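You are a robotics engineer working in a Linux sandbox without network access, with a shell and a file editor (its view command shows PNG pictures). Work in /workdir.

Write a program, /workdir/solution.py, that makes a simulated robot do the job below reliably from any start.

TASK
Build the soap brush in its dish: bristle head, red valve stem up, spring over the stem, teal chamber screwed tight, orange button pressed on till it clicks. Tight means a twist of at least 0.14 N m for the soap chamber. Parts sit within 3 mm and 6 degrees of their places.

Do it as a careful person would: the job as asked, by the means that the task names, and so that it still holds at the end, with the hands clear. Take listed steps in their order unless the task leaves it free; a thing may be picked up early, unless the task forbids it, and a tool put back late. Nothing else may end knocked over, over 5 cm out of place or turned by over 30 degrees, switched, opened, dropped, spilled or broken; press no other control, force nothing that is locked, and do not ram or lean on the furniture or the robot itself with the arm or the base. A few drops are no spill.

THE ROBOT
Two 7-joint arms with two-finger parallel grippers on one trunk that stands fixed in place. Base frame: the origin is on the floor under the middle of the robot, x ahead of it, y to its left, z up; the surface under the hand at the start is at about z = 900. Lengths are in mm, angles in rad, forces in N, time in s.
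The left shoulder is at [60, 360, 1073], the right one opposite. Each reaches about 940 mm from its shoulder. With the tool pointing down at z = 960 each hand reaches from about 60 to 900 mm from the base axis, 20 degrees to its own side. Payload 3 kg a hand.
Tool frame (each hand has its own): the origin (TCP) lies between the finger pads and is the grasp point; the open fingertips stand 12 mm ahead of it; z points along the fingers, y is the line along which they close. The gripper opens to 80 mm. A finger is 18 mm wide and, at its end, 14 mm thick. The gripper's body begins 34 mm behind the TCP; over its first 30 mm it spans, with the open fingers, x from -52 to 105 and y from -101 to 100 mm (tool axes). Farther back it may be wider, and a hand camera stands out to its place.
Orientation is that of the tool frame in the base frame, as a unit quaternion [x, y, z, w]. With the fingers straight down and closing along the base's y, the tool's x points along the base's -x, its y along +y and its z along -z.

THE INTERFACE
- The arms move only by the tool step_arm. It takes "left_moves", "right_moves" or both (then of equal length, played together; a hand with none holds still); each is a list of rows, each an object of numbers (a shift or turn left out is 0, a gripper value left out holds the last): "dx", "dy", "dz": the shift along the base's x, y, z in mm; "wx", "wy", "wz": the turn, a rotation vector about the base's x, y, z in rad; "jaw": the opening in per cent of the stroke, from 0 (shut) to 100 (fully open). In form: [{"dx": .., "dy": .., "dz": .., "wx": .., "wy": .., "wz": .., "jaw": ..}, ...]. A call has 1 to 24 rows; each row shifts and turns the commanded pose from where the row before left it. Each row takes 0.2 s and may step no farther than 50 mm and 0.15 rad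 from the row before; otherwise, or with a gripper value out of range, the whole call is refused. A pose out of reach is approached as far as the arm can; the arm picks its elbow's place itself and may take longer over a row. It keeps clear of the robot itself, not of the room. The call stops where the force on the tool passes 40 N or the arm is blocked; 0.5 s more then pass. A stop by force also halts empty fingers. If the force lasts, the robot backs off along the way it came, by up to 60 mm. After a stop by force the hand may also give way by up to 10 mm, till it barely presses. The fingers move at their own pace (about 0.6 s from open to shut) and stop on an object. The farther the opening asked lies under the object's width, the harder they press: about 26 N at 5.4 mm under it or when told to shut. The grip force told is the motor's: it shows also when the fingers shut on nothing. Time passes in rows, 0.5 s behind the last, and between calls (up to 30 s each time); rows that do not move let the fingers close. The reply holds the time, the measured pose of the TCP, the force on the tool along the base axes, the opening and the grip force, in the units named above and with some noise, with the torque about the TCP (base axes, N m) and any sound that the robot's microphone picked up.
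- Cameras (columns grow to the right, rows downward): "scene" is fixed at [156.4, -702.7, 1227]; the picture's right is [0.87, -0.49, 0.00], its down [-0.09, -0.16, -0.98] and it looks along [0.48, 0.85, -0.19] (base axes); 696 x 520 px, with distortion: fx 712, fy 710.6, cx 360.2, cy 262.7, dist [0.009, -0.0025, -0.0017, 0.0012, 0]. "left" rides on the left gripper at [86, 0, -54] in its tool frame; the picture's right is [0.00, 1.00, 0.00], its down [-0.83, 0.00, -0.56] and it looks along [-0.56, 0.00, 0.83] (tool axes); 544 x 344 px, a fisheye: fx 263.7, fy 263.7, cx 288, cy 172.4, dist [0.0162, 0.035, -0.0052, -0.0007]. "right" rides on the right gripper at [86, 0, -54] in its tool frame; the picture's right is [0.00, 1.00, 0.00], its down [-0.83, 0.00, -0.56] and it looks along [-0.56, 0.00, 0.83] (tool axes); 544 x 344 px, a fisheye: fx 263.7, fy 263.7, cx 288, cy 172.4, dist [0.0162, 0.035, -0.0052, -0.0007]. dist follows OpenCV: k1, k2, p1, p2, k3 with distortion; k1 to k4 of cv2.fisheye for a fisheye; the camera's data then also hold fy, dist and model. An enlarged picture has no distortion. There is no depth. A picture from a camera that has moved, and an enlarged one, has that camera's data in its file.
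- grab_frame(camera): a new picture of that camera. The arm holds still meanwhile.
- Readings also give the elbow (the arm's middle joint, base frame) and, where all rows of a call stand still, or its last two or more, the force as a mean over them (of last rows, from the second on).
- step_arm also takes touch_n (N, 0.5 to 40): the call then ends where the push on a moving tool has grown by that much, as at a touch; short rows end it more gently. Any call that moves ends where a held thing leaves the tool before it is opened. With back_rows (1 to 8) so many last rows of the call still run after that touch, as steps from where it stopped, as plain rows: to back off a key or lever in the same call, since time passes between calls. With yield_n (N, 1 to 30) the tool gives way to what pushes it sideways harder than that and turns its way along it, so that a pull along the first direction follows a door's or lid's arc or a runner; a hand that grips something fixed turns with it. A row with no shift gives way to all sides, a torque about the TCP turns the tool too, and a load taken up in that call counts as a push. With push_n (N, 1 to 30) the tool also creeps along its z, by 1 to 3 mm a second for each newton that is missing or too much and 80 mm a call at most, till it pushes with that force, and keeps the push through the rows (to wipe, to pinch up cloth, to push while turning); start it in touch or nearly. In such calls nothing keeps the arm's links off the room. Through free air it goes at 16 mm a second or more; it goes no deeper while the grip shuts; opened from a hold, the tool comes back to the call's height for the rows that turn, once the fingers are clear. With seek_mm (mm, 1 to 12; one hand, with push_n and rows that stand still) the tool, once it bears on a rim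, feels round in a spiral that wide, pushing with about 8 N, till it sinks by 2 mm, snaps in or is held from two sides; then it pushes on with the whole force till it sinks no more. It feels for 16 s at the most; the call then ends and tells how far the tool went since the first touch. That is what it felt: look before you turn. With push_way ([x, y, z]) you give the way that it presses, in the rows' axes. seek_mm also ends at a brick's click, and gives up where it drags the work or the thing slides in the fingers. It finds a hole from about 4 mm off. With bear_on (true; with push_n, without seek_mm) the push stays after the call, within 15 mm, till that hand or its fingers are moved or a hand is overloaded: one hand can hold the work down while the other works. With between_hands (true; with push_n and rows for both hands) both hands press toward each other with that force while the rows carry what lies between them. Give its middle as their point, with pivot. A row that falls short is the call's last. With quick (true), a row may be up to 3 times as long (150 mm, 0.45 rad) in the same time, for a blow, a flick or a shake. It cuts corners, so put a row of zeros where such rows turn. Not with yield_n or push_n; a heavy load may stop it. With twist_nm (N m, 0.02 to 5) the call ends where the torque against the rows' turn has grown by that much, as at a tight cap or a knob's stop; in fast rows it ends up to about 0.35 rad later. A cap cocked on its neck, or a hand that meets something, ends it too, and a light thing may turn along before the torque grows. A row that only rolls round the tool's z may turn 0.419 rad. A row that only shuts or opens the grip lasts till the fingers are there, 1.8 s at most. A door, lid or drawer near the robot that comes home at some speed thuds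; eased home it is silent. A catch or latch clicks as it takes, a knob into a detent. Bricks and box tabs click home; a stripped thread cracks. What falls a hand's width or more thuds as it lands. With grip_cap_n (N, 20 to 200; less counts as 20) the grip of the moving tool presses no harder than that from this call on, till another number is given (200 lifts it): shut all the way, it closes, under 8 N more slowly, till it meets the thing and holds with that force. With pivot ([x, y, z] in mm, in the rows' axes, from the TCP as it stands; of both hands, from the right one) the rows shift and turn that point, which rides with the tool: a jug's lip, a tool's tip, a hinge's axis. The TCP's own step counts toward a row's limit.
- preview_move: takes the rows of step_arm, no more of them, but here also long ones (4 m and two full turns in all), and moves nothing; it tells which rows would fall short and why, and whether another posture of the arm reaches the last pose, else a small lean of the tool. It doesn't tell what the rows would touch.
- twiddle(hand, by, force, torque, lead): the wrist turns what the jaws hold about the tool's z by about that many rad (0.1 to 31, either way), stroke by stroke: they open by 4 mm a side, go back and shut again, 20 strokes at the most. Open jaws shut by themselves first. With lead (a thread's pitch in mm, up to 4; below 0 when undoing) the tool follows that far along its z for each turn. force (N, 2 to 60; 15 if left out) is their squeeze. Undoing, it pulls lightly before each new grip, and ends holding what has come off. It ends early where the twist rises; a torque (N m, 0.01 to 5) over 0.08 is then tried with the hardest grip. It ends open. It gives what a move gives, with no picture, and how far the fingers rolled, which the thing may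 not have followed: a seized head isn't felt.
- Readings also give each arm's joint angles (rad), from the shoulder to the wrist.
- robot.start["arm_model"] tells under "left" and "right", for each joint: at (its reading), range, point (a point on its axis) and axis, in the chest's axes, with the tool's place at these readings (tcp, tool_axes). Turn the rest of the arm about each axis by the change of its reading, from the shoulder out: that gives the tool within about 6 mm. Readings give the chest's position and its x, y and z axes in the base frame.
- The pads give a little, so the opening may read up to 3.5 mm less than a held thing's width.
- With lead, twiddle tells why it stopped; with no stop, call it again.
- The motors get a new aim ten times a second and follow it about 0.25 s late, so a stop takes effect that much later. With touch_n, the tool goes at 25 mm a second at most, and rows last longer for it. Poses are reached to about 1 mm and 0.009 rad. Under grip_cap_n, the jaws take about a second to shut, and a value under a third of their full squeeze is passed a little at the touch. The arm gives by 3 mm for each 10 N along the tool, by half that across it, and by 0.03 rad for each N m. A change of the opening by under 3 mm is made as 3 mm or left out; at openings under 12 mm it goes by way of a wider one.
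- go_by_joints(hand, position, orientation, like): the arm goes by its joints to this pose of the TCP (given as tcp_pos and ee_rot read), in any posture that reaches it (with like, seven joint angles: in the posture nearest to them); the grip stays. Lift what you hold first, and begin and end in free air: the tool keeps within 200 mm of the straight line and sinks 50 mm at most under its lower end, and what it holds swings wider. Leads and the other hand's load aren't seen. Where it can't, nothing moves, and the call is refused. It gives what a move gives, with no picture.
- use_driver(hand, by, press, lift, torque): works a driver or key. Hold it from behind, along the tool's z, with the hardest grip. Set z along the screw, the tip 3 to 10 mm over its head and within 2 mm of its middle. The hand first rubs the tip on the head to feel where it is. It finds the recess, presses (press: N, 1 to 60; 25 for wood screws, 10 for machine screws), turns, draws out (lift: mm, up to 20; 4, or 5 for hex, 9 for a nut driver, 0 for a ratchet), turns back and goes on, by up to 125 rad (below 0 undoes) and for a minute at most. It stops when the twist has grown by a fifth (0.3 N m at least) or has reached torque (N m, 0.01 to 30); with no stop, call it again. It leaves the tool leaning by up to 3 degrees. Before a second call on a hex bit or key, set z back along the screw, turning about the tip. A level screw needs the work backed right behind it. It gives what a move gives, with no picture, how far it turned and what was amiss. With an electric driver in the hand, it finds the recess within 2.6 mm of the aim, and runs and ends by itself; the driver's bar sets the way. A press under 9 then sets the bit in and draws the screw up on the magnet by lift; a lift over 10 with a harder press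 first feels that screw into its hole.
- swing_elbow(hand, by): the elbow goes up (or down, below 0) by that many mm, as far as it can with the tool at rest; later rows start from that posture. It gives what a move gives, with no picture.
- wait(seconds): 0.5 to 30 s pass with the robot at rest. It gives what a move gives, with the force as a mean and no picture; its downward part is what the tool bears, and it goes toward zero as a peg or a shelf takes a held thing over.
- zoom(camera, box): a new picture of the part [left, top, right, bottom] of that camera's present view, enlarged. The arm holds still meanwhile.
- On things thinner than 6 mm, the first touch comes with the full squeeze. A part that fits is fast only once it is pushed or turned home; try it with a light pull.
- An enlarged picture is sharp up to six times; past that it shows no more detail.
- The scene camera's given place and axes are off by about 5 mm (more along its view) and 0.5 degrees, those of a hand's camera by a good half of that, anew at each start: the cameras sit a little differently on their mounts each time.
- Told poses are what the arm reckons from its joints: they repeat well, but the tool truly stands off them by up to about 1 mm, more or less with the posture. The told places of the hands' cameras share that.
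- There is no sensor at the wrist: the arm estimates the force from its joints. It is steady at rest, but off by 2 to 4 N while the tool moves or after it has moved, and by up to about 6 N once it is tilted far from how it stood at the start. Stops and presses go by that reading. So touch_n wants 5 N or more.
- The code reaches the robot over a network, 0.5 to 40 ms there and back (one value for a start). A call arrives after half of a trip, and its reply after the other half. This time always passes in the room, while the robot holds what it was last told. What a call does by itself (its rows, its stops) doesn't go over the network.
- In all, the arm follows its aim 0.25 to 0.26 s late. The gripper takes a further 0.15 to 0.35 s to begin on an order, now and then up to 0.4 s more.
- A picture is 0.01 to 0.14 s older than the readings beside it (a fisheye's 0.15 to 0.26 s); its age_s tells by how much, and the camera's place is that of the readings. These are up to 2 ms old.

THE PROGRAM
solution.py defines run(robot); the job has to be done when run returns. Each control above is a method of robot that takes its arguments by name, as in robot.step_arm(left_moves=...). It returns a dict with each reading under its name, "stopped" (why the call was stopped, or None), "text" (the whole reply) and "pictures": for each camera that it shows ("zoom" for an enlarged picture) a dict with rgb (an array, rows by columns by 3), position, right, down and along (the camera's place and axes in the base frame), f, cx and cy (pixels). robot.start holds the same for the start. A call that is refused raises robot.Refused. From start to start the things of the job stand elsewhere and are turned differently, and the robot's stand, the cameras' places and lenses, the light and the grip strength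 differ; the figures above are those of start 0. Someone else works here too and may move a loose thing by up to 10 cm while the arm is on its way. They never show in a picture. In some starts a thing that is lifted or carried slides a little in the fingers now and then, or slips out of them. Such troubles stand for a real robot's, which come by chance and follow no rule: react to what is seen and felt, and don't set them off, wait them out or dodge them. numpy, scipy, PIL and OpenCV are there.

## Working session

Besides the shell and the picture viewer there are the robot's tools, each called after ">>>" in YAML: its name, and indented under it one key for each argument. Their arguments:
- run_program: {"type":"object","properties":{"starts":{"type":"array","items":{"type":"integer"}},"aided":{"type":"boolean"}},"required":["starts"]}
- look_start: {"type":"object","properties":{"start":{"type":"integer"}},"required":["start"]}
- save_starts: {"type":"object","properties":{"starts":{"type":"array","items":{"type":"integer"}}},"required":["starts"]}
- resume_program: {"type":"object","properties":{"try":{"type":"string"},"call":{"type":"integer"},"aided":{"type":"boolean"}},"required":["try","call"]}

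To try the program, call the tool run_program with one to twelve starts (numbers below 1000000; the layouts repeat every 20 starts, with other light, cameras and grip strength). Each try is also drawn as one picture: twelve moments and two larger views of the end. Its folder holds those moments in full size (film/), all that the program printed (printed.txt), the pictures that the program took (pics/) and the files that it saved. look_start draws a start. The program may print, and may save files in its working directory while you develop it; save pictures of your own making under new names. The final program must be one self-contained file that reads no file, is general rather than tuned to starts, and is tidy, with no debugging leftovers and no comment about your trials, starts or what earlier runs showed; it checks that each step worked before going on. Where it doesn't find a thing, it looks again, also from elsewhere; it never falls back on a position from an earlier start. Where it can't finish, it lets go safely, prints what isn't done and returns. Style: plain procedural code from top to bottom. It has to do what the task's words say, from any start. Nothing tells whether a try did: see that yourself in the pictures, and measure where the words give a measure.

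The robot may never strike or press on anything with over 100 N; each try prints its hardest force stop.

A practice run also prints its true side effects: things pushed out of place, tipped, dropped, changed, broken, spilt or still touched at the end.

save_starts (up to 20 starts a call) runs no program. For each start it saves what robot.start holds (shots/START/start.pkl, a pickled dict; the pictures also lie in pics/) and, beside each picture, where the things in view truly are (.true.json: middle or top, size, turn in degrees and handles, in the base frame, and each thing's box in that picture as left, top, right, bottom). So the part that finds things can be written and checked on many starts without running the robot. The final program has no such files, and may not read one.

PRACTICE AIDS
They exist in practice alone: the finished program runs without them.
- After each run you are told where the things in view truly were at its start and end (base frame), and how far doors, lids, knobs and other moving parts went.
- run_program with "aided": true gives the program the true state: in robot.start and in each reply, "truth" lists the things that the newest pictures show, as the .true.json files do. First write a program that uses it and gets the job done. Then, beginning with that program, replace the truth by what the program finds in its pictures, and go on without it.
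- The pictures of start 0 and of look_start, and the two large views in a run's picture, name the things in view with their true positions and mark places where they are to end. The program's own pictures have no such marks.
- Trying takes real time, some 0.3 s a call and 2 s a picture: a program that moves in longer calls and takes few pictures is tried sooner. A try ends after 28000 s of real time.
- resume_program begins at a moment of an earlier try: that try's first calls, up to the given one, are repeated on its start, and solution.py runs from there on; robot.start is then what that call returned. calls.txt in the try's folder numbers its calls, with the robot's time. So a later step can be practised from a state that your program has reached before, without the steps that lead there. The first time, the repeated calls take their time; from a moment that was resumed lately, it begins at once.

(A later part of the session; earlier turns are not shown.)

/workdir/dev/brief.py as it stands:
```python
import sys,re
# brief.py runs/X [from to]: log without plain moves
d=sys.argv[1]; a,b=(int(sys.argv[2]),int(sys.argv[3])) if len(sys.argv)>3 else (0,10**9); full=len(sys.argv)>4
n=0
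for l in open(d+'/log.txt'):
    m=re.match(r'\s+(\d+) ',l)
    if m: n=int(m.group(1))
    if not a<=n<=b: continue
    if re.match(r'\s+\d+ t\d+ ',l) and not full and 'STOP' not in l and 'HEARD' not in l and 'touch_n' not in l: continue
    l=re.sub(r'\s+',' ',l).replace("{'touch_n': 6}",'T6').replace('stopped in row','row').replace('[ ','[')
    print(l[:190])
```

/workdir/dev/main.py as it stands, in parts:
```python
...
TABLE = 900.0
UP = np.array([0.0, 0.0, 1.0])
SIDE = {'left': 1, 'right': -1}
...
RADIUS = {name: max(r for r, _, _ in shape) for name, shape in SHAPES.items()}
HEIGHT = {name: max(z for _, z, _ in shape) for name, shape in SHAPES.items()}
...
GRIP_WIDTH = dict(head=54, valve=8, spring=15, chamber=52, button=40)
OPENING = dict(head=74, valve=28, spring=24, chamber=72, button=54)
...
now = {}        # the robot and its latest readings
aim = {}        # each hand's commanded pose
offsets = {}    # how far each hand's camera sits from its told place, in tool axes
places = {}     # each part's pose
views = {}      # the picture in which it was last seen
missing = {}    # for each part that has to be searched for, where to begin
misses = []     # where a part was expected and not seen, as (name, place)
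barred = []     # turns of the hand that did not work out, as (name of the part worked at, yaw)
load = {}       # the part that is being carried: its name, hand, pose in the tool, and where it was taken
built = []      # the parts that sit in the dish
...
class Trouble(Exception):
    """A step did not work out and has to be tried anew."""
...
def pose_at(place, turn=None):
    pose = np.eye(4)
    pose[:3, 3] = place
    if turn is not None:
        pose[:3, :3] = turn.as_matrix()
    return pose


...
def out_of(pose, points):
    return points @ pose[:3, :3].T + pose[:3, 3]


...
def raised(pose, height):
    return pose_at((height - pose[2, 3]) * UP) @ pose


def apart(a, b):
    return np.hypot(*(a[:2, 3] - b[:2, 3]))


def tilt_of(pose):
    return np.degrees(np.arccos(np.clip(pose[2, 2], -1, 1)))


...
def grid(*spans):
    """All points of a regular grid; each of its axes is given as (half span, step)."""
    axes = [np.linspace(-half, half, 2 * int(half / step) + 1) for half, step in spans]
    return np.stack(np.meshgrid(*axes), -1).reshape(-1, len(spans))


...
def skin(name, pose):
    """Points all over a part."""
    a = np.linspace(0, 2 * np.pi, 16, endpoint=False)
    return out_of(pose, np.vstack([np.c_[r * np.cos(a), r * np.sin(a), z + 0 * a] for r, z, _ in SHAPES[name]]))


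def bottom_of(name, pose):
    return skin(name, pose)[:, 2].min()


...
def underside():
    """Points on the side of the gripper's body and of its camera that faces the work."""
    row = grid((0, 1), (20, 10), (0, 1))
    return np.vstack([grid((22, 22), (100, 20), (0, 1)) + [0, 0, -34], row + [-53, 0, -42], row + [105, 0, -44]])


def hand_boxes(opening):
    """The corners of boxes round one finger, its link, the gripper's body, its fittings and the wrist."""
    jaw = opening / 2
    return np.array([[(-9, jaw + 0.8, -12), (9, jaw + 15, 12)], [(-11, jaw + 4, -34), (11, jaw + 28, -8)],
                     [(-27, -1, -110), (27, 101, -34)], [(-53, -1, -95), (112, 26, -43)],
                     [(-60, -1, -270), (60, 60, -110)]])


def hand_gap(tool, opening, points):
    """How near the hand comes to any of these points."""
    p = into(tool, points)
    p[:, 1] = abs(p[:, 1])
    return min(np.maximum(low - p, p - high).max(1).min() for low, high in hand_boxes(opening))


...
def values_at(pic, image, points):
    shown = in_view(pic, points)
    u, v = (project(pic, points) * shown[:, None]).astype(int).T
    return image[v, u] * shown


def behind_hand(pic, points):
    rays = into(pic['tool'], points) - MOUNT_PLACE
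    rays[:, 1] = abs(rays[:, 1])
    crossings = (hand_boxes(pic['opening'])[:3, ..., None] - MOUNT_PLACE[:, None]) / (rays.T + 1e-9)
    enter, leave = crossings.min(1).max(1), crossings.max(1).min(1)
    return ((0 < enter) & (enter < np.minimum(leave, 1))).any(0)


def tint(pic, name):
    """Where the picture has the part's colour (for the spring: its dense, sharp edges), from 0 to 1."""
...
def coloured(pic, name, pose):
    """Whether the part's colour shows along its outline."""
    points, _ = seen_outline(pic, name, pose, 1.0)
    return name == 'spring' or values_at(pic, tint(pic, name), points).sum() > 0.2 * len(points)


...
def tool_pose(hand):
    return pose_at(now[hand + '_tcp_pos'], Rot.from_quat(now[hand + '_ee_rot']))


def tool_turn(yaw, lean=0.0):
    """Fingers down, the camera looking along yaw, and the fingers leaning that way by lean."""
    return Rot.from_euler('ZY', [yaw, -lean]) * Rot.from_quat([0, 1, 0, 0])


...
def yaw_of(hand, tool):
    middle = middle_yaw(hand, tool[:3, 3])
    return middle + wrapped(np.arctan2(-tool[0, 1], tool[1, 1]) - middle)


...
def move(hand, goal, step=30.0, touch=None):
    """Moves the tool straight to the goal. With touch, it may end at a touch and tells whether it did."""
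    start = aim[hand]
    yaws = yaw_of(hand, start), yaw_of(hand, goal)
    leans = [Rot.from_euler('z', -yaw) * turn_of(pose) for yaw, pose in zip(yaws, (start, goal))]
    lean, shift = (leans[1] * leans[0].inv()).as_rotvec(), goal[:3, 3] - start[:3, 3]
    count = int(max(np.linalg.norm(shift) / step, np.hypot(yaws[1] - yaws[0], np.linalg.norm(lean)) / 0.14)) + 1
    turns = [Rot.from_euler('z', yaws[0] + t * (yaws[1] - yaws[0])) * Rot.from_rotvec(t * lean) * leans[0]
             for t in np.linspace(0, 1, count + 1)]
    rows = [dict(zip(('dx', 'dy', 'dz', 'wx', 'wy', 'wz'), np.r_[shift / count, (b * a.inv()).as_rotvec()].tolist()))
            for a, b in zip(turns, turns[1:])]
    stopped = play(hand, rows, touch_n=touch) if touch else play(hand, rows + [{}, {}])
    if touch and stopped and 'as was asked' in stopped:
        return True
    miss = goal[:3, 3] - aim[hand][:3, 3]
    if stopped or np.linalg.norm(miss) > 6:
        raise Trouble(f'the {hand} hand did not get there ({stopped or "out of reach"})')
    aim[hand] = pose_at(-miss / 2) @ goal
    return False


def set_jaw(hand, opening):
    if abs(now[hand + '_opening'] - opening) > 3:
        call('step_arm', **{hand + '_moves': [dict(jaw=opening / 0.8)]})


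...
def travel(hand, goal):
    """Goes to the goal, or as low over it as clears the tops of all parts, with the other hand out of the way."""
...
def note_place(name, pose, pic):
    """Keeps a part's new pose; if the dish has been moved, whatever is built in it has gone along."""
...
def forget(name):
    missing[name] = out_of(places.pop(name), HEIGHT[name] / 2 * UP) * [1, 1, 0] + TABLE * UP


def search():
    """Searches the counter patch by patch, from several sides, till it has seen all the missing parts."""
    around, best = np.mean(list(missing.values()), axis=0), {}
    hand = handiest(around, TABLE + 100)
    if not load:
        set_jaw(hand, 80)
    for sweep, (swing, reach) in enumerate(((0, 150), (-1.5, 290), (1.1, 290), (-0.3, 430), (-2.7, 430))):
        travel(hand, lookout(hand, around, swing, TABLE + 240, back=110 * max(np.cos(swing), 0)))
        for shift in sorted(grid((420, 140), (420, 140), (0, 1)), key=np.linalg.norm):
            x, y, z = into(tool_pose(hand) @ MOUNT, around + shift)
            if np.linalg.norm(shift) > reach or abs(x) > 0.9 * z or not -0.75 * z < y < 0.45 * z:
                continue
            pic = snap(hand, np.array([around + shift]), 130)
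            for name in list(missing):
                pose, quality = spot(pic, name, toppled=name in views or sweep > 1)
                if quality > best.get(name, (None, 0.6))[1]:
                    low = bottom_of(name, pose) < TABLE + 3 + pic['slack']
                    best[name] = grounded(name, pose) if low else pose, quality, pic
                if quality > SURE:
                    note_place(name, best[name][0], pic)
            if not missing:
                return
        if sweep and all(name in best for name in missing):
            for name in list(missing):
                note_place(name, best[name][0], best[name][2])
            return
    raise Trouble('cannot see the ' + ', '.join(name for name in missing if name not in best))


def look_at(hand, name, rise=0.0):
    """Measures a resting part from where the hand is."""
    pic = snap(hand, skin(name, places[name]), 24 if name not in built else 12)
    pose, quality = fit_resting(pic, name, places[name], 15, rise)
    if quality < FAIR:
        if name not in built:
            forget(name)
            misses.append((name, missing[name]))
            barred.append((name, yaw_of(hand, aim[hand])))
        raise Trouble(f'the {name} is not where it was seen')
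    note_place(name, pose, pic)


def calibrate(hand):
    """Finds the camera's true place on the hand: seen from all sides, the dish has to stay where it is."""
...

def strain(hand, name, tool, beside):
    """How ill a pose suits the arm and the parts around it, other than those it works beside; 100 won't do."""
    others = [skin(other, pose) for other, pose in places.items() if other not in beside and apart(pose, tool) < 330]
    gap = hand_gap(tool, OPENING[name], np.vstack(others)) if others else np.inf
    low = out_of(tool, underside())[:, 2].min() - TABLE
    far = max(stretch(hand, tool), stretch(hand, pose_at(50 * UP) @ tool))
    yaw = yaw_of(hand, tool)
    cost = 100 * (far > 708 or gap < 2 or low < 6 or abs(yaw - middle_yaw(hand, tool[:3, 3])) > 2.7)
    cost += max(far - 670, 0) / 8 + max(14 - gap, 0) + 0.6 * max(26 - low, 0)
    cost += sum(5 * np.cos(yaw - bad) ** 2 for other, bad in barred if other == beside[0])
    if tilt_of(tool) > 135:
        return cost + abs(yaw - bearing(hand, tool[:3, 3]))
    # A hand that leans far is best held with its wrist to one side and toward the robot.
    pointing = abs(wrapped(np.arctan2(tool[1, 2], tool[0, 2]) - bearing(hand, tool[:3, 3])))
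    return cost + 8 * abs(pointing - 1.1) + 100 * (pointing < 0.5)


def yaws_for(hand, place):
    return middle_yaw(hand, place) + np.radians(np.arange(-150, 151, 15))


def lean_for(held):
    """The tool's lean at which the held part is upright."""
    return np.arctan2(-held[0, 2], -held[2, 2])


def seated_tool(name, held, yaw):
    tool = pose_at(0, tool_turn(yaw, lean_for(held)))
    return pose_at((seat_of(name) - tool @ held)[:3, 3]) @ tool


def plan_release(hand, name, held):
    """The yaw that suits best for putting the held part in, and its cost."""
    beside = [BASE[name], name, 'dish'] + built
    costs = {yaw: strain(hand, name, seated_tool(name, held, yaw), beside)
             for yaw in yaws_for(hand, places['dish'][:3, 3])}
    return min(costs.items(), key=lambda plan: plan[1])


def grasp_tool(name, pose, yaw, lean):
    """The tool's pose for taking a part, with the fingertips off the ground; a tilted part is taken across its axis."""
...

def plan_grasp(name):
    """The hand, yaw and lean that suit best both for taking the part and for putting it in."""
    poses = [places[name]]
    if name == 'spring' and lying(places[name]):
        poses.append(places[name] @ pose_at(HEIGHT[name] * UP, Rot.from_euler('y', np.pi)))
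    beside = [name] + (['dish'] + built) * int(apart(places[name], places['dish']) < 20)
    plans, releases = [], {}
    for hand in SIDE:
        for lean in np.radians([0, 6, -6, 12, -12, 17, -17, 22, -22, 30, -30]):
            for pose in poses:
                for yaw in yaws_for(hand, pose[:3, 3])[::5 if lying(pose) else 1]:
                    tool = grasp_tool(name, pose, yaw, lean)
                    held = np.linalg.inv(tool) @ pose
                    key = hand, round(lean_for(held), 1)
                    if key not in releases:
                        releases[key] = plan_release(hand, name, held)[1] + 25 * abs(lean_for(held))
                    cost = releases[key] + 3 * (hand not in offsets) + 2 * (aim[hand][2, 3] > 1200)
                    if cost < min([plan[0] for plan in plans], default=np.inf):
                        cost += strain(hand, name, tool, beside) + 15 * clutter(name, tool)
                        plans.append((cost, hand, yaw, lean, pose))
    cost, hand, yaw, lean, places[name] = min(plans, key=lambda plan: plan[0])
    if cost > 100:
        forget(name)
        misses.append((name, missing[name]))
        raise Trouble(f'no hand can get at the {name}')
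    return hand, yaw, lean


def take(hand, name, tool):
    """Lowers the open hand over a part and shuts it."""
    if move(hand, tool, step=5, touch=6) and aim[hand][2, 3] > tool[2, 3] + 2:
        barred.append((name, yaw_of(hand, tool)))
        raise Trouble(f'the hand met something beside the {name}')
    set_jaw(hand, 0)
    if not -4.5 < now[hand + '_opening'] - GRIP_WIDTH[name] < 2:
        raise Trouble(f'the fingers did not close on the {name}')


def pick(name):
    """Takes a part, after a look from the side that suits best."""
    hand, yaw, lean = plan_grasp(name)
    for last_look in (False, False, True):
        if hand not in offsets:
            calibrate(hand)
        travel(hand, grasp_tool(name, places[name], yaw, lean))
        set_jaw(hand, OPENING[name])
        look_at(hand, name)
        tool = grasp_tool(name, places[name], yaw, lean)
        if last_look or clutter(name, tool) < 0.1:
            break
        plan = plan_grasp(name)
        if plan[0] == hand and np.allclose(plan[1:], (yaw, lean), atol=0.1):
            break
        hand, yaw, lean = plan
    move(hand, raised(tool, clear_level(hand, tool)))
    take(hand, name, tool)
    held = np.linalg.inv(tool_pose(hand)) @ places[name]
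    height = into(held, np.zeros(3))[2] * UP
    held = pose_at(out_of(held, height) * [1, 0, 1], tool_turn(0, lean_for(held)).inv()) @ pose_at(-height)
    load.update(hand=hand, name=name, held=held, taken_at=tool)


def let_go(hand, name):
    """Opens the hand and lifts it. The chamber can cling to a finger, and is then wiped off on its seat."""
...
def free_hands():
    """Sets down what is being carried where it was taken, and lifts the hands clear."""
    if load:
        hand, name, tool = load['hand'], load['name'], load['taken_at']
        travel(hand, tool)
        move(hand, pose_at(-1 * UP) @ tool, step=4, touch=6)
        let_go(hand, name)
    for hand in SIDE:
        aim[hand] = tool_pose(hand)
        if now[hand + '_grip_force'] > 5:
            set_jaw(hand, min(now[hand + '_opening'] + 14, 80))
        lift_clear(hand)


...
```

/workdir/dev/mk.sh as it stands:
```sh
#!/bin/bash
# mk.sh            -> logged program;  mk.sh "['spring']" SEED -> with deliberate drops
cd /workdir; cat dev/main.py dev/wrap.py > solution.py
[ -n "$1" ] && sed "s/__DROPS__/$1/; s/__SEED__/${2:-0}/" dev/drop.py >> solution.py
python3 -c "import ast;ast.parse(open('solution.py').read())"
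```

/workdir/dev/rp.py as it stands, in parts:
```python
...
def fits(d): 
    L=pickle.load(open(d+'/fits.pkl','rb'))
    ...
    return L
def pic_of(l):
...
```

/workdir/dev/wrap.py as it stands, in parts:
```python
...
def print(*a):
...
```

```bash
cd /workdir && python3 - <<'EOF'
p='/workdir/dev/main.py'; s=open(p).read()
def rep(a,b):
    global s
    assert s.count(a)==1,(s.count(a),a)
    s=s.replace(a,b)
rep("""    return name == 'spring' or values_at(pic, tint(pic, name), points).sum() > 0.2 * len(points)
""","""    return values_at(pic, tint(pic, name), points).sum() > 0.3 * len(points)
""")
rep("""missing = {}    # for each""","""vacated = []    # places on the counter from which an upright part was taken
missing = {}    # for each""")
rep('''def strain(hand, name, tool, beside):
    """How ill a pose suits the arm and the parts around it, other than those it works beside; 100 won't do."""
    others = [skin(other, pose) for other, pose in places.items() if other not in beside and apart(pose, tool) < 330]
    gap = hand_gap(tool, OPENING[name], np.vstack(others)) if others else np.inf
''','''def strain(hand, tool, opening, beside):
    """How ill a pose suits the arm and the parts around it, other than those it works beside; 100 won't do."""
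    others = [skin(other, pose) for other, pose in places.items() if other not in beside and apart(pose, tool) < 330]
    gap = hand_gap(tool, opening, np.vstack(others)) if others else np.inf
''')
rep("strain(hand, name, seated_tool(name, held, yaw), beside)","strain(hand, seated_tool(name, held, yaw), OPENING[name], beside)")
rep("strain(hand, name, tool, beside) + 15","strain(hand, tool, OPENING[name], beside) + 15")
rep('''def plan_grasp(name):''','''def plan_upright(hands, name, place, opening):
    """The hand and yaw that suit best for working with upright fingers at this place, and their cost."""
    return min((strain(hand, pose_at(place, tool_turn(yaw)), opening, [name]) + 3 * (hand not in offsets), hand, yaw)
               for hand in hands for yaw in yaws_for(hand, place))


def fetch(name):
    """Grips a part that lies too near to others by whatever sides are free, to be laid down in the open."""
    opening = min(np.hypot(HEIGHT[name], 2 * RADIUS[name]) + 10, 80)
    height = max(RADIUS[name], 13.5)
    for looked in (False, True):
        place = out_of(places[name], HEIGHT[name] / 2 * UP) * [1, 1, 0] + (bottom_of(name, places[name]) + height) * UP
        cost, hand, yaw = plan_upright([hand] if looked else SIDE, name, place, opening)
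        if cost > 100 or not vacated:
            forget(name)
            misses.append((name, missing[name]))
            raise Trouble(f'no hand can get at the {name}')
        if hand not in offsets:
            calibrate(hand)
        travel(hand, pose_at(place, tool_turn(yaw)))
        set_jaw(hand, opening)
        if not looked:
            look_at(hand, name)
    take(hand, name, pose_at(place, tool_turn(yaw)))
    others = [pose for other, pose in places.items() if other != name]
    place = raised(max(vacated, key=lambda spot: min(apart(spot, pose) for pose in others)), TABLE + height)[:3, 3]
    load.update(hand=hand, name=name, held=np.linalg.inv(tool_pose(hand)) @ places[name],
                rest=pose_at(place, tool_turn(plan_upright([hand], name, place, opening)[2])))
    raise Trouble(f'the {name} lay too near to other parts')


def plan_grasp(name):''')
rep("""    if cost > 100:
        forget(name)
        misses.append((name, missing[name]))
        raise Trouble(f'no hand can get at the {name}')
    return hand, yaw, lean
""","""    if cost > 100:
        fetch(name)
    return hand, yaw, lean
""")
rep("""    set_jaw(hand, 0)
    if not -4.5 < now[hand + '_opening'] - GRIP_WIDTH[name] < 2:
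        raise Trouble(f'the fingers did not close on the {name}')
""","""    set_jaw(hand, 0)
    if not -4.5 < now[hand + '_opening'] - GRIP_WIDTH[name] < excess:
        raise Trouble(f'the fingers did not close on the {name}')
""")
rep('''def take(hand, name, tool):
    """Lowers the open hand over a part and shuts it."""''','''def take(hand, name, tool, excess=2.0):
    """Lowers the open hand over a part and shuts it; the part may prove wider than usual by excess."""''')
rep("take(hand, name, pose_at(place, tool_turn(yaw)))","take(hand, name, pose_at(place, tool_turn(yaw)), excess=opening)")
rep("""    load.update(hand=hand, name=name, held=held, taken_at=tool)
""","""    load.update(hand=hand, name=name, held=held, rest=tool)
    if tilt_of(places[name]) < 5 and places[name][2, 3] < TABLE + 2:
        vacated.append(places[name])
""")
rep("its name, hand, pose in the tool, and where it was taken","its name, hand, pose in the tool, and where to set it down")
rep('''    """Sets down what is being carried where it was taken, and lifts the hands clear."""
    if load:
        hand, name, tool = load['hand'], load['name'], load['taken_at']
        travel(hand, tool)
        move(hand, pose_at(-1 * UP) @ tool, step=4, touch=6)
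        let_go(hand, name)
''','''    """Sets down what is being carried, and lifts the hands clear."""
    if load:
        hand, name, tool = load['hand'], load['name'], load['rest']
        travel(hand, tool)
        move(hand, pose_at(-1 * UP) @ tool, step=4, touch=6)
        let_go(hand, name)
        forget(name)
''')
rep("""    set_jaw(hand, OPENING[name])
    clinging =""","""    set_jaw(hand, min(max(OPENING[name], now[hand + '_opening'] + 9), 80))
    clinging =""")
open(p,'w').write(s)
EOF
dev/mk.sh "['valve','spring']" 1
```

```text
(no output)
```

>>> run_program:
  starts: [5,14]
  aided: true

```text
start 5: the program ran to its end; ended at 169 s after 107 calls; force stops 0; side effects: none; picture: runs/029_start5/film.png
truly, at the start (base frame, mm): brush dish middle [392.0, 21.0, 908.0], turned -114.0 degrees; bristle head middle [615.0, -84.0, 923.0], turned 119.0 degrees; brush valve middle [540.0, 4.0, 922.0], turned 78.0 degrees; valve spring middle [488.0, 84.0, 912.0], turned 30.0 degrees; soap chamber middle [501.0, -68.0, 926.0], turned 152.0 degrees; push button middle [541.0, -134.0, 912.0], turned 50.0 degrees; kitchen scale tare button middle [584.0, 119.0, 919.0], slid to -0.0 (shut 0.0, open 2.0); kitchen scale middle [601.0, 219.0, 909.0], turned -42.0 degrees; knob middle [749.0, 425.0, 1175.0], turned -45.0 degrees; kitchen roll middle [749.0, 425.0, 1024.0], turned -45.0 degrees
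truly, at the end (base frame, mm): brush dish middle [392.0, 21.0, 908.0], turned -114.0 degrees; bristle head middle [390.0, 22.0, 928.0], turned 113.0 degrees; brush valve middle [541.0, -43.0, 909.0], turned 26.0 degrees; valve spring middle [488.0, 84.0, 912.0], turned 30.0 degrees; soap chamber middle [501.0, -68.0, 926.0], turned 152.0 degrees; push button middle [541.0, -134.0, 912.0], turned 50.0 degrees; kitchen scale tare button middle [584.0, 119.0, 919.0], slid to -0.0 (shut 0.0, open 2.0); dish cloth middle [755.0, 16.0, 904.0], its own corners [[621.0, 16.0, 903.0], [755.0, -117.0, 904.0], [886.0, 18.0, 903.0], [754.0, 146.0, 903.0]], 100% lying open; kitchen scale middle [601.0, 219.0, 909.0], turned -42.0 degrees; blender speed dial middle [861.0, 112.0, 985.0], turned to 0.0 degrees (shut 0.0, open 120.0); mug of coffee middle [902.0, -138.0, 947.0], turned -75.0 degrees; dial middle [955.0, -21.0, 948.0], turned to 0.0 degrees (shut 0.0, open 355.0)
truly, parts that move: kitchen scale tare button slides from 0 (shut) to 2 (open) mm: -0 at the start, -0 to -0 on the way, -0 at the end; blender speed dial turns from 0 (shut) to 120 (open) degrees: 0 at the start, 0 to 0 on the way, 0 at the end; dial turns from 0 (shut) to 355 (open) degrees: 0 at the start, 0 to 0 on the way, 0 at the end
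45 Trouble: the valve slipped out of the fingers.
53 Trouble: no hand can get at the valve.
59 Trouble: no hand can get at the valve.
71 Trouble: the fingers did not close on the valve.
82 Trouble: the fingers did not close on the valve.
93 Trouble: the fingers did not close on the valve.
104 Trouble: the fingers did not close on the valve.
104 Not done: valve not in place, spring not in place, chamber not in place, button not in place, chamber not tight, button not clicked.

start 14: the program ran to its end; ended at 328 s after 189 calls; force stops 0; side effects: none; picture: runs/029_start14/film.png
truly, at the start (base frame, mm): brush dish middle [560.0, -165.0, 908.0], turned -47.0 degrees; bristle head middle [413.0, 92.0, 923.0], turned -18.0 degrees; brush valve middle [462.0, 33.0, 922.0], turned 74.0 degrees; valve spring middle [529.0, -35.0, 912.0], turned 128.0 degrees; soap chamber middle [625.0, -44.0, 926.0], turned -22.0 degrees; push button middle [476.0, -71.0, 912.0], turned 75.0 degrees; kitchen scale tare button middle [584.0, 118.0, 919.0], slid to -0.0 (shut 0.0, open 2.0); kitchen scale middle [601.0, 219.0, 909.0], turned -42.0 degrees; dish cloth middle [755.0, 16.0, 904.0], its own corners [[621.0, 16.0, 903.0], [755.0, -118.0, 904.0], [886.0, 18.0, 903.0], [755.0, 146.0, 903.0]], 100% lying open; kitchen roll middle [750.0, 424.0, 1024.0], turned -45.0 degrees; milk jug middle [799.0, 269.0, 950.0], turned -135.0 degrees; blender speed dial middle [861.0, 111.0, 985.0], turned to 0.0 degrees (shut 0.0, open 120.0)
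truly, at the end (base frame, mm): brush dish middle [560.0, -165.0, 908.0], turned -53.0 degrees; bristle head middle [560.0, -165.0, 928.0], turned -115.0 degrees; brush valve middle [560.0, -165.0, 961.0], turned -44.0 degrees; valve spring middle [560.0, -165.0, 969.0], turned -84.0 degrees; soap chamber middle [560.0, -165.0, 965.0], turned -46.0 degrees; push button middle [560.0, -165.0, 997.0], turned 75.0 degrees; dish cloth middle [755.0, 16.0, 904.0], its own corners [[621.0, 16.0, 903.0], [755.0, -118.0, 904.0], [886.0, 18.0, 903.0], [755.0, 146.0, 903.0]], 100% lying open; kitchen scale tare button middle [584.0, 118.0, 919.0], slid to -0.0 (shut 0.0, open 2.0); mug of coffee middle [902.0, -138.0, 947.0], turned -75.0 degrees; blender speed dial middle [861.0, 111.0, 985.0], turned to 0.0 degrees (shut 0.0, open 120.0)
truly, parts that move: kitchen scale tare button slides from 0 (shut) to 2 (open) mm: -0 at the start, -0 to -0 on the way, -0 at the end; blender speed dial turns from 0 (shut) to 120 (open) degrees: 0 at the start, 0 to 0 on the way, 0 at the end; dial turns from 0 (shut) to 355 (open) degrees: 0 at the start, 0 to 0 on the way, 0 at the end; left crockery cupboard door turns from 0 (shut) to 100 (open) degrees: 0 at the start, 0 to 0 on the way, 0 at the end
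44 Trouble: the valve slipped out of the fingers.
84 Trouble: the spring slipped out of the fingers.
188 The brush is built.
```

```bash
cd /workdir && python3 dev/brief.py runs/029_start5 45 84 full| cut -c1-160; echo; python3 dev/brief.py runs/029_start14 44 120| cut -c1-160 | grep -v "dish\|head"
cat > /tmp/t4.py <<'EOF'
import sys; sys.path.insert(0,'dev')
from rp import *
L=fits(sys.argv[1]); l=[l for l in L if l['n']==int(sys.argv[2])][-1]; name=l['name']
pic=pic_of(l); pic['tool']=l['tool']; M.places[name]=l['pose']; M.views[name]=pic
M.aim.update(left=l['tool'],right=M.pose_at([380,-440,1220],M.tool_turn(0))); M.offsets['left']=np.zeros(3)
for n,p in M.places.items(): print(n,p[:3,3],p[:3,2])
pose=M.places[name]
for hand in M.SIDE:
  for lean in np.radians([0,12,-12,30,-30]):
    for yaw in M.yaws_for(hand,pose[:3,3])[::5]:
        tool=M.grasp_tool(name,pose,yaw,lean); held=np.linalg.inv(tool)@pose
        others=np.vstack([M.skin(o,p) for o,p in M.places.items() if o!=name])
        print(hand,round(np.degrees(lean)),round(np.degrees(M.yaw_of(hand,tool))),tool[:3,3],'gap%.1f'%M.hand_gap(tool,M.OPENING[name],others),'strain%.0f'%M.strain(hand,tool,M.OPENING[name],[name]),'ins%.0f'%np.degrees(M.lean_for(held)),'rel%.0f'%M.plan_release(hand,name,held)[1]) if hand=='left' and yaw>-9 else 0
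EOF
python3 /tmp/t4.py runs/029_start5 53 | uniq
```

```text
 45 t74 l n8 [515.3 7.2 1027.7] yaw-63 lean0.1 o0.0 F[0.8 1.4 0.3] Tz-0.04 STOP DROP 
Trouble: the valve slipped out of the fingers. 
>> free_hands 
 46 t75 l n1 [515.3 7.2 1027.7] yaw-63 lean0.1 o14.0 F[0.6 1. 0. ] Tz-0.03 
>> review 
 47 t77 l n7 [391.5 20.7 1000.4] yaw-46 lean0.3 o14.0 F[0.6 0.1 -0.2] Tz-0.14 
 48 fit_resting dish q1.10 [391.4 20.5 900.0 t0.0] true [392 21 900-916 t0] 0.1s 
 49 fit_askew head q0.85 [390.5 20.9 905.0 t0.0] true [390 22 905-951 t0] 0.1s 
 50 fit_askew valve q0.00 [386.3 25.1 939.0 t0.0] true [541 -43 897-921 t90] 1.0s 
>> search 
 51 t80 l n1 [391.6 20.7 1000.4] yaw-46 lean0.3 o79.6 F[0.8 0.3 -0.2] Tz-0.15 
 52 t82 l n8 [428.4 74.1 1139.8] yaw-38 lean0.3 o79.6 F[0.4 -0.9 0. ] Tz-0.05 
 53 spot valve q1.09 [538.7 -42.5 908.9 t90.0] true [541 -43 897-921 t90] 1.4s 
>> pick valve 
Trouble: no hand can get at the valve. 
>> free_hands 
>> review 
 54 t88 l n8 [391. 20.1 999.5] yaw-45 lean0.4 o79.6 F[0.7 0. -0.2] Tz-0.08 
 55 fit_resting dish q1.15 [391.4 20.5 900.0 t0.0] true [392 21 900-916 t0] 0.1s 
 56 fit_askew head q0.96 [390.4 21.0 905.0 t0.0] true [390 22 905-951 t0] 0.1s 
 57 fit_askew valve q0.00 [386.2 25.1 939.0 t0.0] true [541 -43 897-921 t90] 0.8s 
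>> search 
 58 t91 l n8 [454.8 28.7 1140.7] yaw-40 lean0.1 o79.6 F[0.8 1. -0.5] Tz-0.05 
 59 spot valve q1.05 [539.7 -42.8 908.9 t90.0] true [541 -43 897-921 t90] 0.8s 
>> pick valve 
Trouble: no hand can get at the valve. 
>> free_hands 
>> review 
 60 t96 l n8 [391. 20. 998.9] yaw-46 lean0.3 o79.6 F[1.3 0.1 0.6] Tz-0.04 
 61 fit_resting dish q1.14 [391.4 20.9 900.0 t0.0] true [392 21 900-916 t0] 0.0s 
 62 fit_askew head q0.97 [390.4 21.4 905.0 t0.0] true [390 22 905-951 t0] 0.1s 
 63 fit_askew valve q0.00 [386.1 25.5 939.0 t0.0] true [541 -43 897-921 t90] 0.6s 
>> search 
 64 t99 l n8 [455.5 27.8 1139.7] yaw-40 lean0.1 o79.6 F[0.3 0.8 -0.9] Tz-0.05 
 65 spot valve q0.82 [550.3 -65.3 908.9 t90.0] true [541 -43 897-921 t90] 0.8s 
>> pick valve 
 66 t103 l n10 [557.4 -80.1 980.5] yaw-64 lean30.1 o79.6 F[-0.4 -0.5 -0.6] Tz0.0 
 67 t105 l n1 [557.4 -80. 980.7] yaw-64 lean30.1 o28.0 F[-0.5 -0.4 -0.5] Tz-0.01 
 68 fit_resting valve q0.55 [551.7 -65.4 908.9 t90.0] true [541 -43 897-921 t90] 0.2s 
 69 t108 l n3 [559.3 -80.2 980.8] yaw-64 lean30.1 o28.0 F[-0.1 0.3 0.1] Tz-0.02 
 70 t111 l n13 T6 [559.2 -80. 916. ] yaw-64 lean30.2 o28.0 F[-1.3 0.5 1.1] Tz-0.04 
 71 t112 l n1 [559.3 -80. 916. ] yaw-64 lean30.2 o0.0 F[-1.5 0.6 0.3] Tz-0.03 
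Trouble: the fingers did not close on the valve. 
>> free_hands 
 72 t113 l n1 [559.3 -80. 916. ] yaw-64 lean30.1 o14.0 F[-1.7 0.7 0.5] Tz-0.05 
 73 t114 l n5 [559.4 -79.9 981. ] yaw-64 lean30.1 o14.0 F[-0.8 1.7 -0.6] Tz-0.09 
>> review 
 74 t117 l n9 [390.7 21. 999.5] yaw-46 lean0.2 o14.0 F[-0.1 0.9 0.8] Tz-0.07 
 75 fit_resting dish q1.16 [391.3 21.1 900.0 t0.0] true [392 21 900-916 t0] 0.1s 
 76 fit_askew head q0.94 [390.5 21.4 905.0 t0.0] true [390 22 905-951 t0] 0.1s 
>> pick valve 
 77 t121 l n9 [559.4 -79.8 980.6] yaw-64 lean29.7 o14.0 F[-0.3 0.6 -0.1] Tz-0.06 
 78 t122 l n1 [559.3 -79.7 980.6] yaw-64 lean29.7 o28.0 F[-0.2 0.5 -0.2] Tz-0.05 
 79 fit_resting valve q0.55 [551.7 -65.4 908.9 t90.0] true [541 -43 897-921 t90] 0.2s 
 80 t125 l n3 [559.3 -79.9 981.1] yaw-64 lean29.7 o28.0 F[-0.7 0.5 -0.4] Tz-0.15 
 81 t128 l n13 T6 [558.8 -80.2 916.2] yaw-64 lean29.7 o28.0 F[-1.2 0.8 0.3] Tz-0.1 
 82 t129 l n1 [558.8 -80.2 916.2] yaw-64 lean29.7 o0.0 F[-1.1 0.9 0.4] Tz-0.1 
Trouble: the fingers did not close on the valve. 
>> free_hands 
 83 t130 l n1 [558.8 -80.3 916.2] yaw-64 lean29.7 o14.0 F[-1.1 0.8 0.2] Tz-0.09 
 84 t132 l n5 [559.2 -79.9 980.6] yaw-64 lean29.7 o14.0 F[-0.7 0.7 -0.3] Tz0.02 
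>> review 

 44 t69 l n10 [523. -89.5 1029.8] yaw-44 lean8.0 o0.0 F[-0.9 -0.6 1.8] Tz0.12 STOP DROP 
Trouble: the valve slipped out of the fingers. 
>> free_hands 
>> review 
 49 fit_askew valve q0.00 [556.6 -161.1 937.4 t0.0] true [503 4 897-921 t90] 1.0s 
>> search 
 52 spot valve q0.96 [502.1 5.9 908.9 t90.0] true [503 4 897-921 t90] 1.4s 
>> pick valve 
 55 fit_resting valve q1.20 [502.3 5.1 908.9 t90.0] true [503 4 897-921 t90] 0.1s 
 57 t90 l n13 T6 [488.8 7.8 915.2] yaw-8 lean16.8 o27.8 F[-0.7 -0.2 0.6] Tz-0.01 
>> put valve 
 62 fit_held valve q0.80 [503.2 -179.3 972.6 t0.3] true [503 -180 972-1016 t1] held [-32.4 0.1 16.6] guess [-32.4 0. 16.3] 0.0s 
 65 t105 l n9 T6 [554.3 -167.5 975.3] yaw-166 lean73.0 o7.0 F[-1.3 1. 2.3] Tz0.04 STOP row 9 (left h 
 68 fit_askew valve q1.18 [560.6 -166.6 939.0 t0.0] true [561 -167 939-983 t0] 0.1s 
>> pick spring 
 73 fit_resting spring q1.11 [532.6 -31.2 900.0 t0.0] true [533 -32 900-924 t0] 0.1s 
 75 fit_resting spring q1.11 [533.0 -31.4 900.0 t0.0] true [533 -32 900-924 t0] 0.1s 
 77 t128 l n18 T6 [532.4 -31. 921.2] yaw-54 lean0.1 o24.0 F[0.3 -0.1 1.4] Tz0.07 
>> put spring 
 84 t138 l n7 [538.9 -57.5 1044.8] yaw-53 lean0.3 o0.0 F[0.6 -1.1 0.7] Tz-0.06 STOP DROP 
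Trouble: the spring slipped out of the fingers. 
>> free_hands 
>> review 
 89 fit_askew valve q1.12 [561.2 -165.8 939.0 t0.0] true [561 -167 939-983 t0] 0.0s 
 90 fit_askew spring q0.00 [552.6 -159.6 957.0 t0.0] true [518 -31 899-916 t90] 3.3s 
>> search 
 93 spot spring q1.15 [517.9 -29.9 907.2 t89.9] true [518 -31 899-916 t90] 1.2s 
>> pick spring 
 96 fit_resting spring q1.05 [517.4 -30.7 907.1 t89.8] true [518 -31 899-916 t90] 0.4s 
 98 fit_resting spring q1.04 [517.5 -30.9 907.1 t89.8] true [518 -31 899-916 t90] 0.5s 
 100 t166 l n20 T6 [514.3 -27.7 914.9] yaw-52 lean17.2 o23.8 F[-0.7 -1.2 2.2] Tz0.01 
>> put spring 
 105 fit_held spring q0.79 [517.5 -177.8 1018.9 t0.3] true [518 -178 1018-1042 t0] held [-13.5 0.3 11.5] guess [-13.5 0. 12.2] 0.0s 
 105 fit_near valve q1.04 [560.7 -166.3 939.0 t0.0] true [561 -167 939-983 t0] 0.1s 
 108 t182 l n13 T6 [554.3 -167.6 974.1] yaw-166 lean72.4 o13.7 F[-1.1 -2.7 2.3] Tz0.25 STOP row 13 (left 
 111 fit_askew spring q0.91 [561.2 -165.9 957.0 t0.0] true [561 -166 957-981 t0] 0.1s 
>> pick chamber 
 116 fit_resting chamber q1.14 [624.4 -43.0 900.0 t0.0] true [625 -44 900-952 t0] 0.0s 
 118 t198 l n16 T6 [624.4 -42.3 928.8] yaw-111 lean0.4 o71.5 F[0. -2. 2.2] Tz0.01 
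>> put chamber 
chamber [502.06 -68.14 900.  ] [0. 0. 1.]
button [ 541.65 -134.45  900.  ] [0. 0. 1.]
head [390.51  20.94 905.  ] [0. 0. 1.]
spring [492.48  82.83 900.  ] [0. 0. 1.]
dish [391.43  20.49 900.  ] [0. 0. 1.]
valve [548.43 -62.21 908.85] [-0.44  0.9   0.  ]
left 0 -244 [533.45 -31.69 913.2 ] gap-6.7 strain124 ins90 rel135
left 0 -64 [533.45 -31.69 913.2 ] gap-6.7 strain121 ins-90 rel4
left 0 -244 [533.45 -31.69 913.2 ] gap-6.7 strain124 ins90 rel135
left 12 -244 [534.01 -32.83 914.81] gap-7.9 strain125 ins102 rel140
left 12 -64 [532.89 -30.55 914.81] gap-8.8 strain123 ins-78 rel0
left 12 -244 [534.01 -32.83 914.81] gap-7.9 strain125 ins102 rel140
left -12 -244 [532.89 -30.55 914.81] gap-8.8 strain126 ins78 rel128
left -12 -64 [534.01 -32.83 914.81] gap-7.9 strain122 ins-102 rel9
left -12 -244 [532.89 -30.55 914.81] gap-8.8 strain126 ins78 rel128
left 30 -244 [535.29 -35.44 916.09] gap-14.5 strain147 ins120 rel142
left 30 -64 [531.61 -27.94 916.09] gap-13.4 strain142 ins-60 rel0
left 30 -244 [535.29 -35.44 916.09] gap-14.5 strain147 ins120 rel142
left -30 -244 [531.61 -27.94 916.09] gap0.6 strain117 ins60 rel11
left -30 -64 [535.29 -35.44 916.09] gap-14.5 strain129 ins-120 rel115
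left -30 -244 [531.61 -27.94 916.09] gap0.6 strain117 ins60 rel11
```

```bash
cd /workdir && python3 - <<'EOF'
p='/workdir/dev/main.py'; s=open(p).read()
def rep(a,b):
    global s
    assert s.count(a)==1,(s.count(a),a)
    s=s.replace(a,b)
rep("""                     [(-27, -1, -110), (27, 101, -34)], [(-53, -1, -95), (112, 26, -43)],
                     [(-60, -1, -270), (60, 60, -110)]])""","""                     [(-20, -1, -55), (20, 101, -34)], [(-30, -1, -110), (30, 101, -55)],
                     [(-53, -1, -95), (112, 26, -43)], [(-60, -1, -270), (60, 60, -110)]])""")
rep("hand_boxes(pic['opening'])[:3, ..., None]","hand_boxes(pic['opening'])[:4, ..., None]")
rep("grid((22, 22), (100, 20), (0, 1)) + [0, 0, -34]","grid((20, 20), (100, 20), (0, 1)) + [0, 0, -34]")
a=s.index("def plan_upright("); b=s.index("def plan_grasp(name)")
s=s[:a]+'''def plan_any_way(hands, name, place, opening):
    """The hand and the turn of its tool that suit best at this place, however the part lies there."""
    plans = [(hand, tool_turn(yaw, lean)) for hand in hands for yaw in yaws_for(hand, place) for lean in (0, 0.3, -0.3)]
    costs = [strain(hand, pose_at(place, turn), opening, [name]) + 3 * (hand not in offsets) for hand, turn in plans]
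    if min(costs) > 100:
        miss(name)
        raise Trouble(f'no hand can get at the {name}')
    return plans[np.argmin(costs)]


def fetch(name):
    """Grips a part that lies too near to others by whatever sides are free, to be laid down in the open."""
    opening, height = min(np.hypot(HEIGHT[name], 2 * RADIUS[name]) + 10, 80), max(RADIUS[name], 15.5)
    for looked in (False, True):
        place = out_of(places[name], HEIGHT[name] / 2 * UP) * [1, 1, 0] + (bottom_of(name, places[name]) + height) * UP
        hand, turn = plan_any_way(SIDE, name, place, opening)
        if hand not in offsets:
            calibrate(hand)
        travel(hand, pose_at(place, turn))
        set_jaw(hand, opening)
        if not looked:
            look_at(hand, name)
    others = [pose for other, pose in places.items() if other != name]
    free = max(vacated + [places[name]], key=lambda pose: min(apart(pose, other) for other in others))
    free = raised(free, TABLE + height)[:3, 3]
    rest = pose_at(free, plan_any_way([hand], name, free, opening)[1])
    take(hand, name, pose_at(place, turn), excess=opening)
    load.update(hand=hand, name=name, held=np.linalg.inv(tool_pose(hand)) @ places[name], rest=rest)
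    raise Trouble(f'the {name} lay too near to other parts')


'''+s[b:]
rep('''def search():''','''def miss(name):
    """Forgets a loose part's place and notes it, so that a thing which only looks like the part is passed over."""
    if name not in built:
        forget(name)
        misses.append((name, missing[name]))


def search():''')
rep("""        if name not in built:
            forget(name)
            misses.append((name, missing[name]))
            barred.append((name, yaw_of(hand, aim[hand])))
        raise Trouble(f'the {name} is not where it was seen')
    note_place(name, pose, pic)
""","""        miss(name)
        barred.append((name, yaw_of(hand, aim[hand])))
        raise Trouble(f'the {name} is not where it was seen')
    note_place(name, pose, pic)
""")
rep("""    raise Trouble('cannot see the '""","""    misses.clear()
    raise Trouble('cannot see the '""")
rep("""        raise Trouble(f'the fingers did not close on the {name}')""","""        if now[hand + '_opening'] < 3:
            miss(name)
        raise Trouble(f'the fingers did not close on the {name}')""")
rep("""    miss = goal[:3, 3] - aim[hand][:3, 3]
    if stopped or np.linalg.norm(miss) > 6:""","""    short = goal[:3, 3] - aim[hand][:3, 3]
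    if stopped or np.linalg.norm(short) > 6:""")
rep("pose_at(-miss / 2) @ goal","pose_at(-short / 2) @ goal")
open(p,'w').write(s)
EOF
awk 'length>120' dev/main.py; dev/mk.sh "['valve','spring']" 1
```

```text
(no output)
```

>>> run_program:
  starts: [5,2]
  aided: true

```text
start 5: the program ran to its end; ended at 639 s after 364 calls; force stops 1, the hardest at 40 N; side effects: none; picture: runs/030_start5/film.png
truly, at the start (base frame, mm): brush dish middle [392.0, 21.0, 908.0], turned -114.0 degrees; bristle head middle [615.0, -84.0, 923.0], turned 119.0 degrees; brush valve middle [540.0, 4.0, 922.0], turned 78.0 degrees; valve spring middle [488.0, 84.0, 912.0], turned 30.0 degrees; soap chamber middle [501.0, -68.0, 926.0], turned 152.0 degrees; push button middle [541.0, -134.0, 912.0], turned 50.0 degrees; kitchen scale tare button middle [584.0, 119.0, 919.0], slid to -0.0 (shut 0.0, open 2.0); kitchen scale middle [601.0, 219.0, 909.0], turned -42.0 degrees; knob middle [749.0, 425.0, 1175.0], turned -45.0 degrees; kitchen roll middle [749.0, 425.0, 1024.0], turned -45.0 degrees
truly, at the end (base frame, mm): brush dish middle [393.0, 21.0, 908.0], turned -113.0 degrees; bristle head middle [396.0, 21.0, 928.0], turned 114.0 degrees; brush valve middle [617.0, -88.0, 909.0], turned 13.0 degrees; valve spring middle [488.0, 84.0, 912.0], turned 30.0 degrees; soap chamber middle [434.0, -57.0, 926.0], turned 157.0 degrees; push button middle [541.0, -134.0, 912.0], turned 50.0 degrees; dish cloth middle [755.0, 16.0, 904.0], its own corners [[621.0, 16.0, 903.0], [755.0, -117.0, 904.0], [886.0, 18.0, 903.0], [754.0, 146.0, 903.0]], 100% lying open; kitchen scale tare button middle [584.0, 119.0, 919.0], slid to -0.0 (shut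 0.0, open 2.0); blender speed dial middle [861.0, 112.0, 985.0], turned to 0.0 degrees (shut 0.0, open 120.0); mug of coffee middle [902.0, -138.0, 947.0], turned -75.0 degrees; kitchen scale middle [601.0, 219.0, 909.0], turned -42.0 degrees; dial middle [955.0, -21.0, 948.0], turned to 0.0 degrees (shut 0.0, open 355.0); blender jug middle [944.0, 159.0, 1153.0], turned -45.0 degrees; kitchen timer middle [955.0, -21.0, 917.0], turned -45.0 degrees; kitchen roll middle [749.0, 425.0, 1024.0], turned -45.0 degrees; blender middle [926.0, 177.0, 975.0], turned -45.0 degrees
truly, parts that move: kitchen scale tare button slides from 0 (shut) to 2 (open) mm: -0 at the start, -0 to -0 on the way, -0 at the end; blender speed dial turns from 0 (shut) to 120 (open) degrees: 0 at the start, 0 to 0 on the way, 0 at the end; dial turns from 0 (shut) to 355 (open) degrees: 0 at the start, 0 to 0 on the way, 0 at the end; left crockery cupboard door turns from 0 (shut) to 100 (open) degrees: 0 at the start, 0 to 0 on the way, 0 at the end
45 Trouble: the valve slipped out of the fingers.
59 Trouble: the valve lay too near to other parts.
114 Trouble: the valve does not go in.
175 Trouble: the valve does not go in.
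218 Trouble: the left hand did not get there (stopped in row 6 (left hand): the force on the tool passed its limit at 40 N (the readings are from after the stop); the commanded pose is now the measured one).
280 Trouble: the valve does not go in.
356 Trouble: the valve does not go in.
356 Not done: valve not in place, spring not in place, chamber not in place, button not in place, chamber not tight, button not clicked.

start 2: the program ran to its end; ended at 232 s after 284 calls; force stops 0; side effects: sb valve on the floor; picture: runs/030_start2/film.png
truly, at the start (base frame, mm): brush dish middle [692.0, 137.0, 908.0], turned -71.0 degrees; bristle head middle [704.0, 0.0, 923.0], turned -30.0 degrees; brush valve middle [597.0, 73.0, 922.0], turned -56.0 degrees; valve spring middle [631.0, 19.0, 912.0], turned -157.0 degrees; soap chamber middle [683.0, -107.0, 926.0], turned -115.0 degrees; push button middle [808.0, -56.0, 912.0], turned -1.0 degrees
truly, at the end (base frame, mm): brush dish middle [692.0, 137.0, 908.0], turned -71.0 degrees; bristle head middle [692.0, 138.0, 928.0], turned -21.0 degrees; brush valve middle [-286.0, 403.0, 22.0], turned 83.0 degrees; valve spring middle [631.0, 19.0, 912.0], turned -157.0 degrees; soap chamber middle [683.0, -107.0, 926.0], turned -115.0 degrees; push button middle [808.0, -56.0, 912.0], turned -1.0 degrees; kitchen scale tare button middle [897.0, 70.0, 919.0], slid to -0.0 (shut 0.0, open 2.0); kitchen scale middle [980.0, 130.0, 909.0], turned -87.0 degrees
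truly, parts that move: kitchen scale tare button slides from 0 (shut) to 2 (open) mm: -0 at the start, -0 to -0 on the way, -0 at the end; blender speed dial turns from 0 (shut) to 120 (open) degrees: 0 at the start, 0 to 0 on the way, 0 at the end; left crockery cupboard door turns from 0 (shut) to 100 (open) degrees: 0 at the start, 0 to 0 on the way, 0 at the end
38 Trouble: the valve slipped out of the fingers.
101 Trouble: cannot see the valve.
162 Trouble: cannot see the valve.
223 Trouble: cannot see the valve.
284 Trouble: cannot see the valve.
284 Not done: valve not in place, spring not in place, chamber not in place, button not in place, chamber not tight, button not clicked.
```

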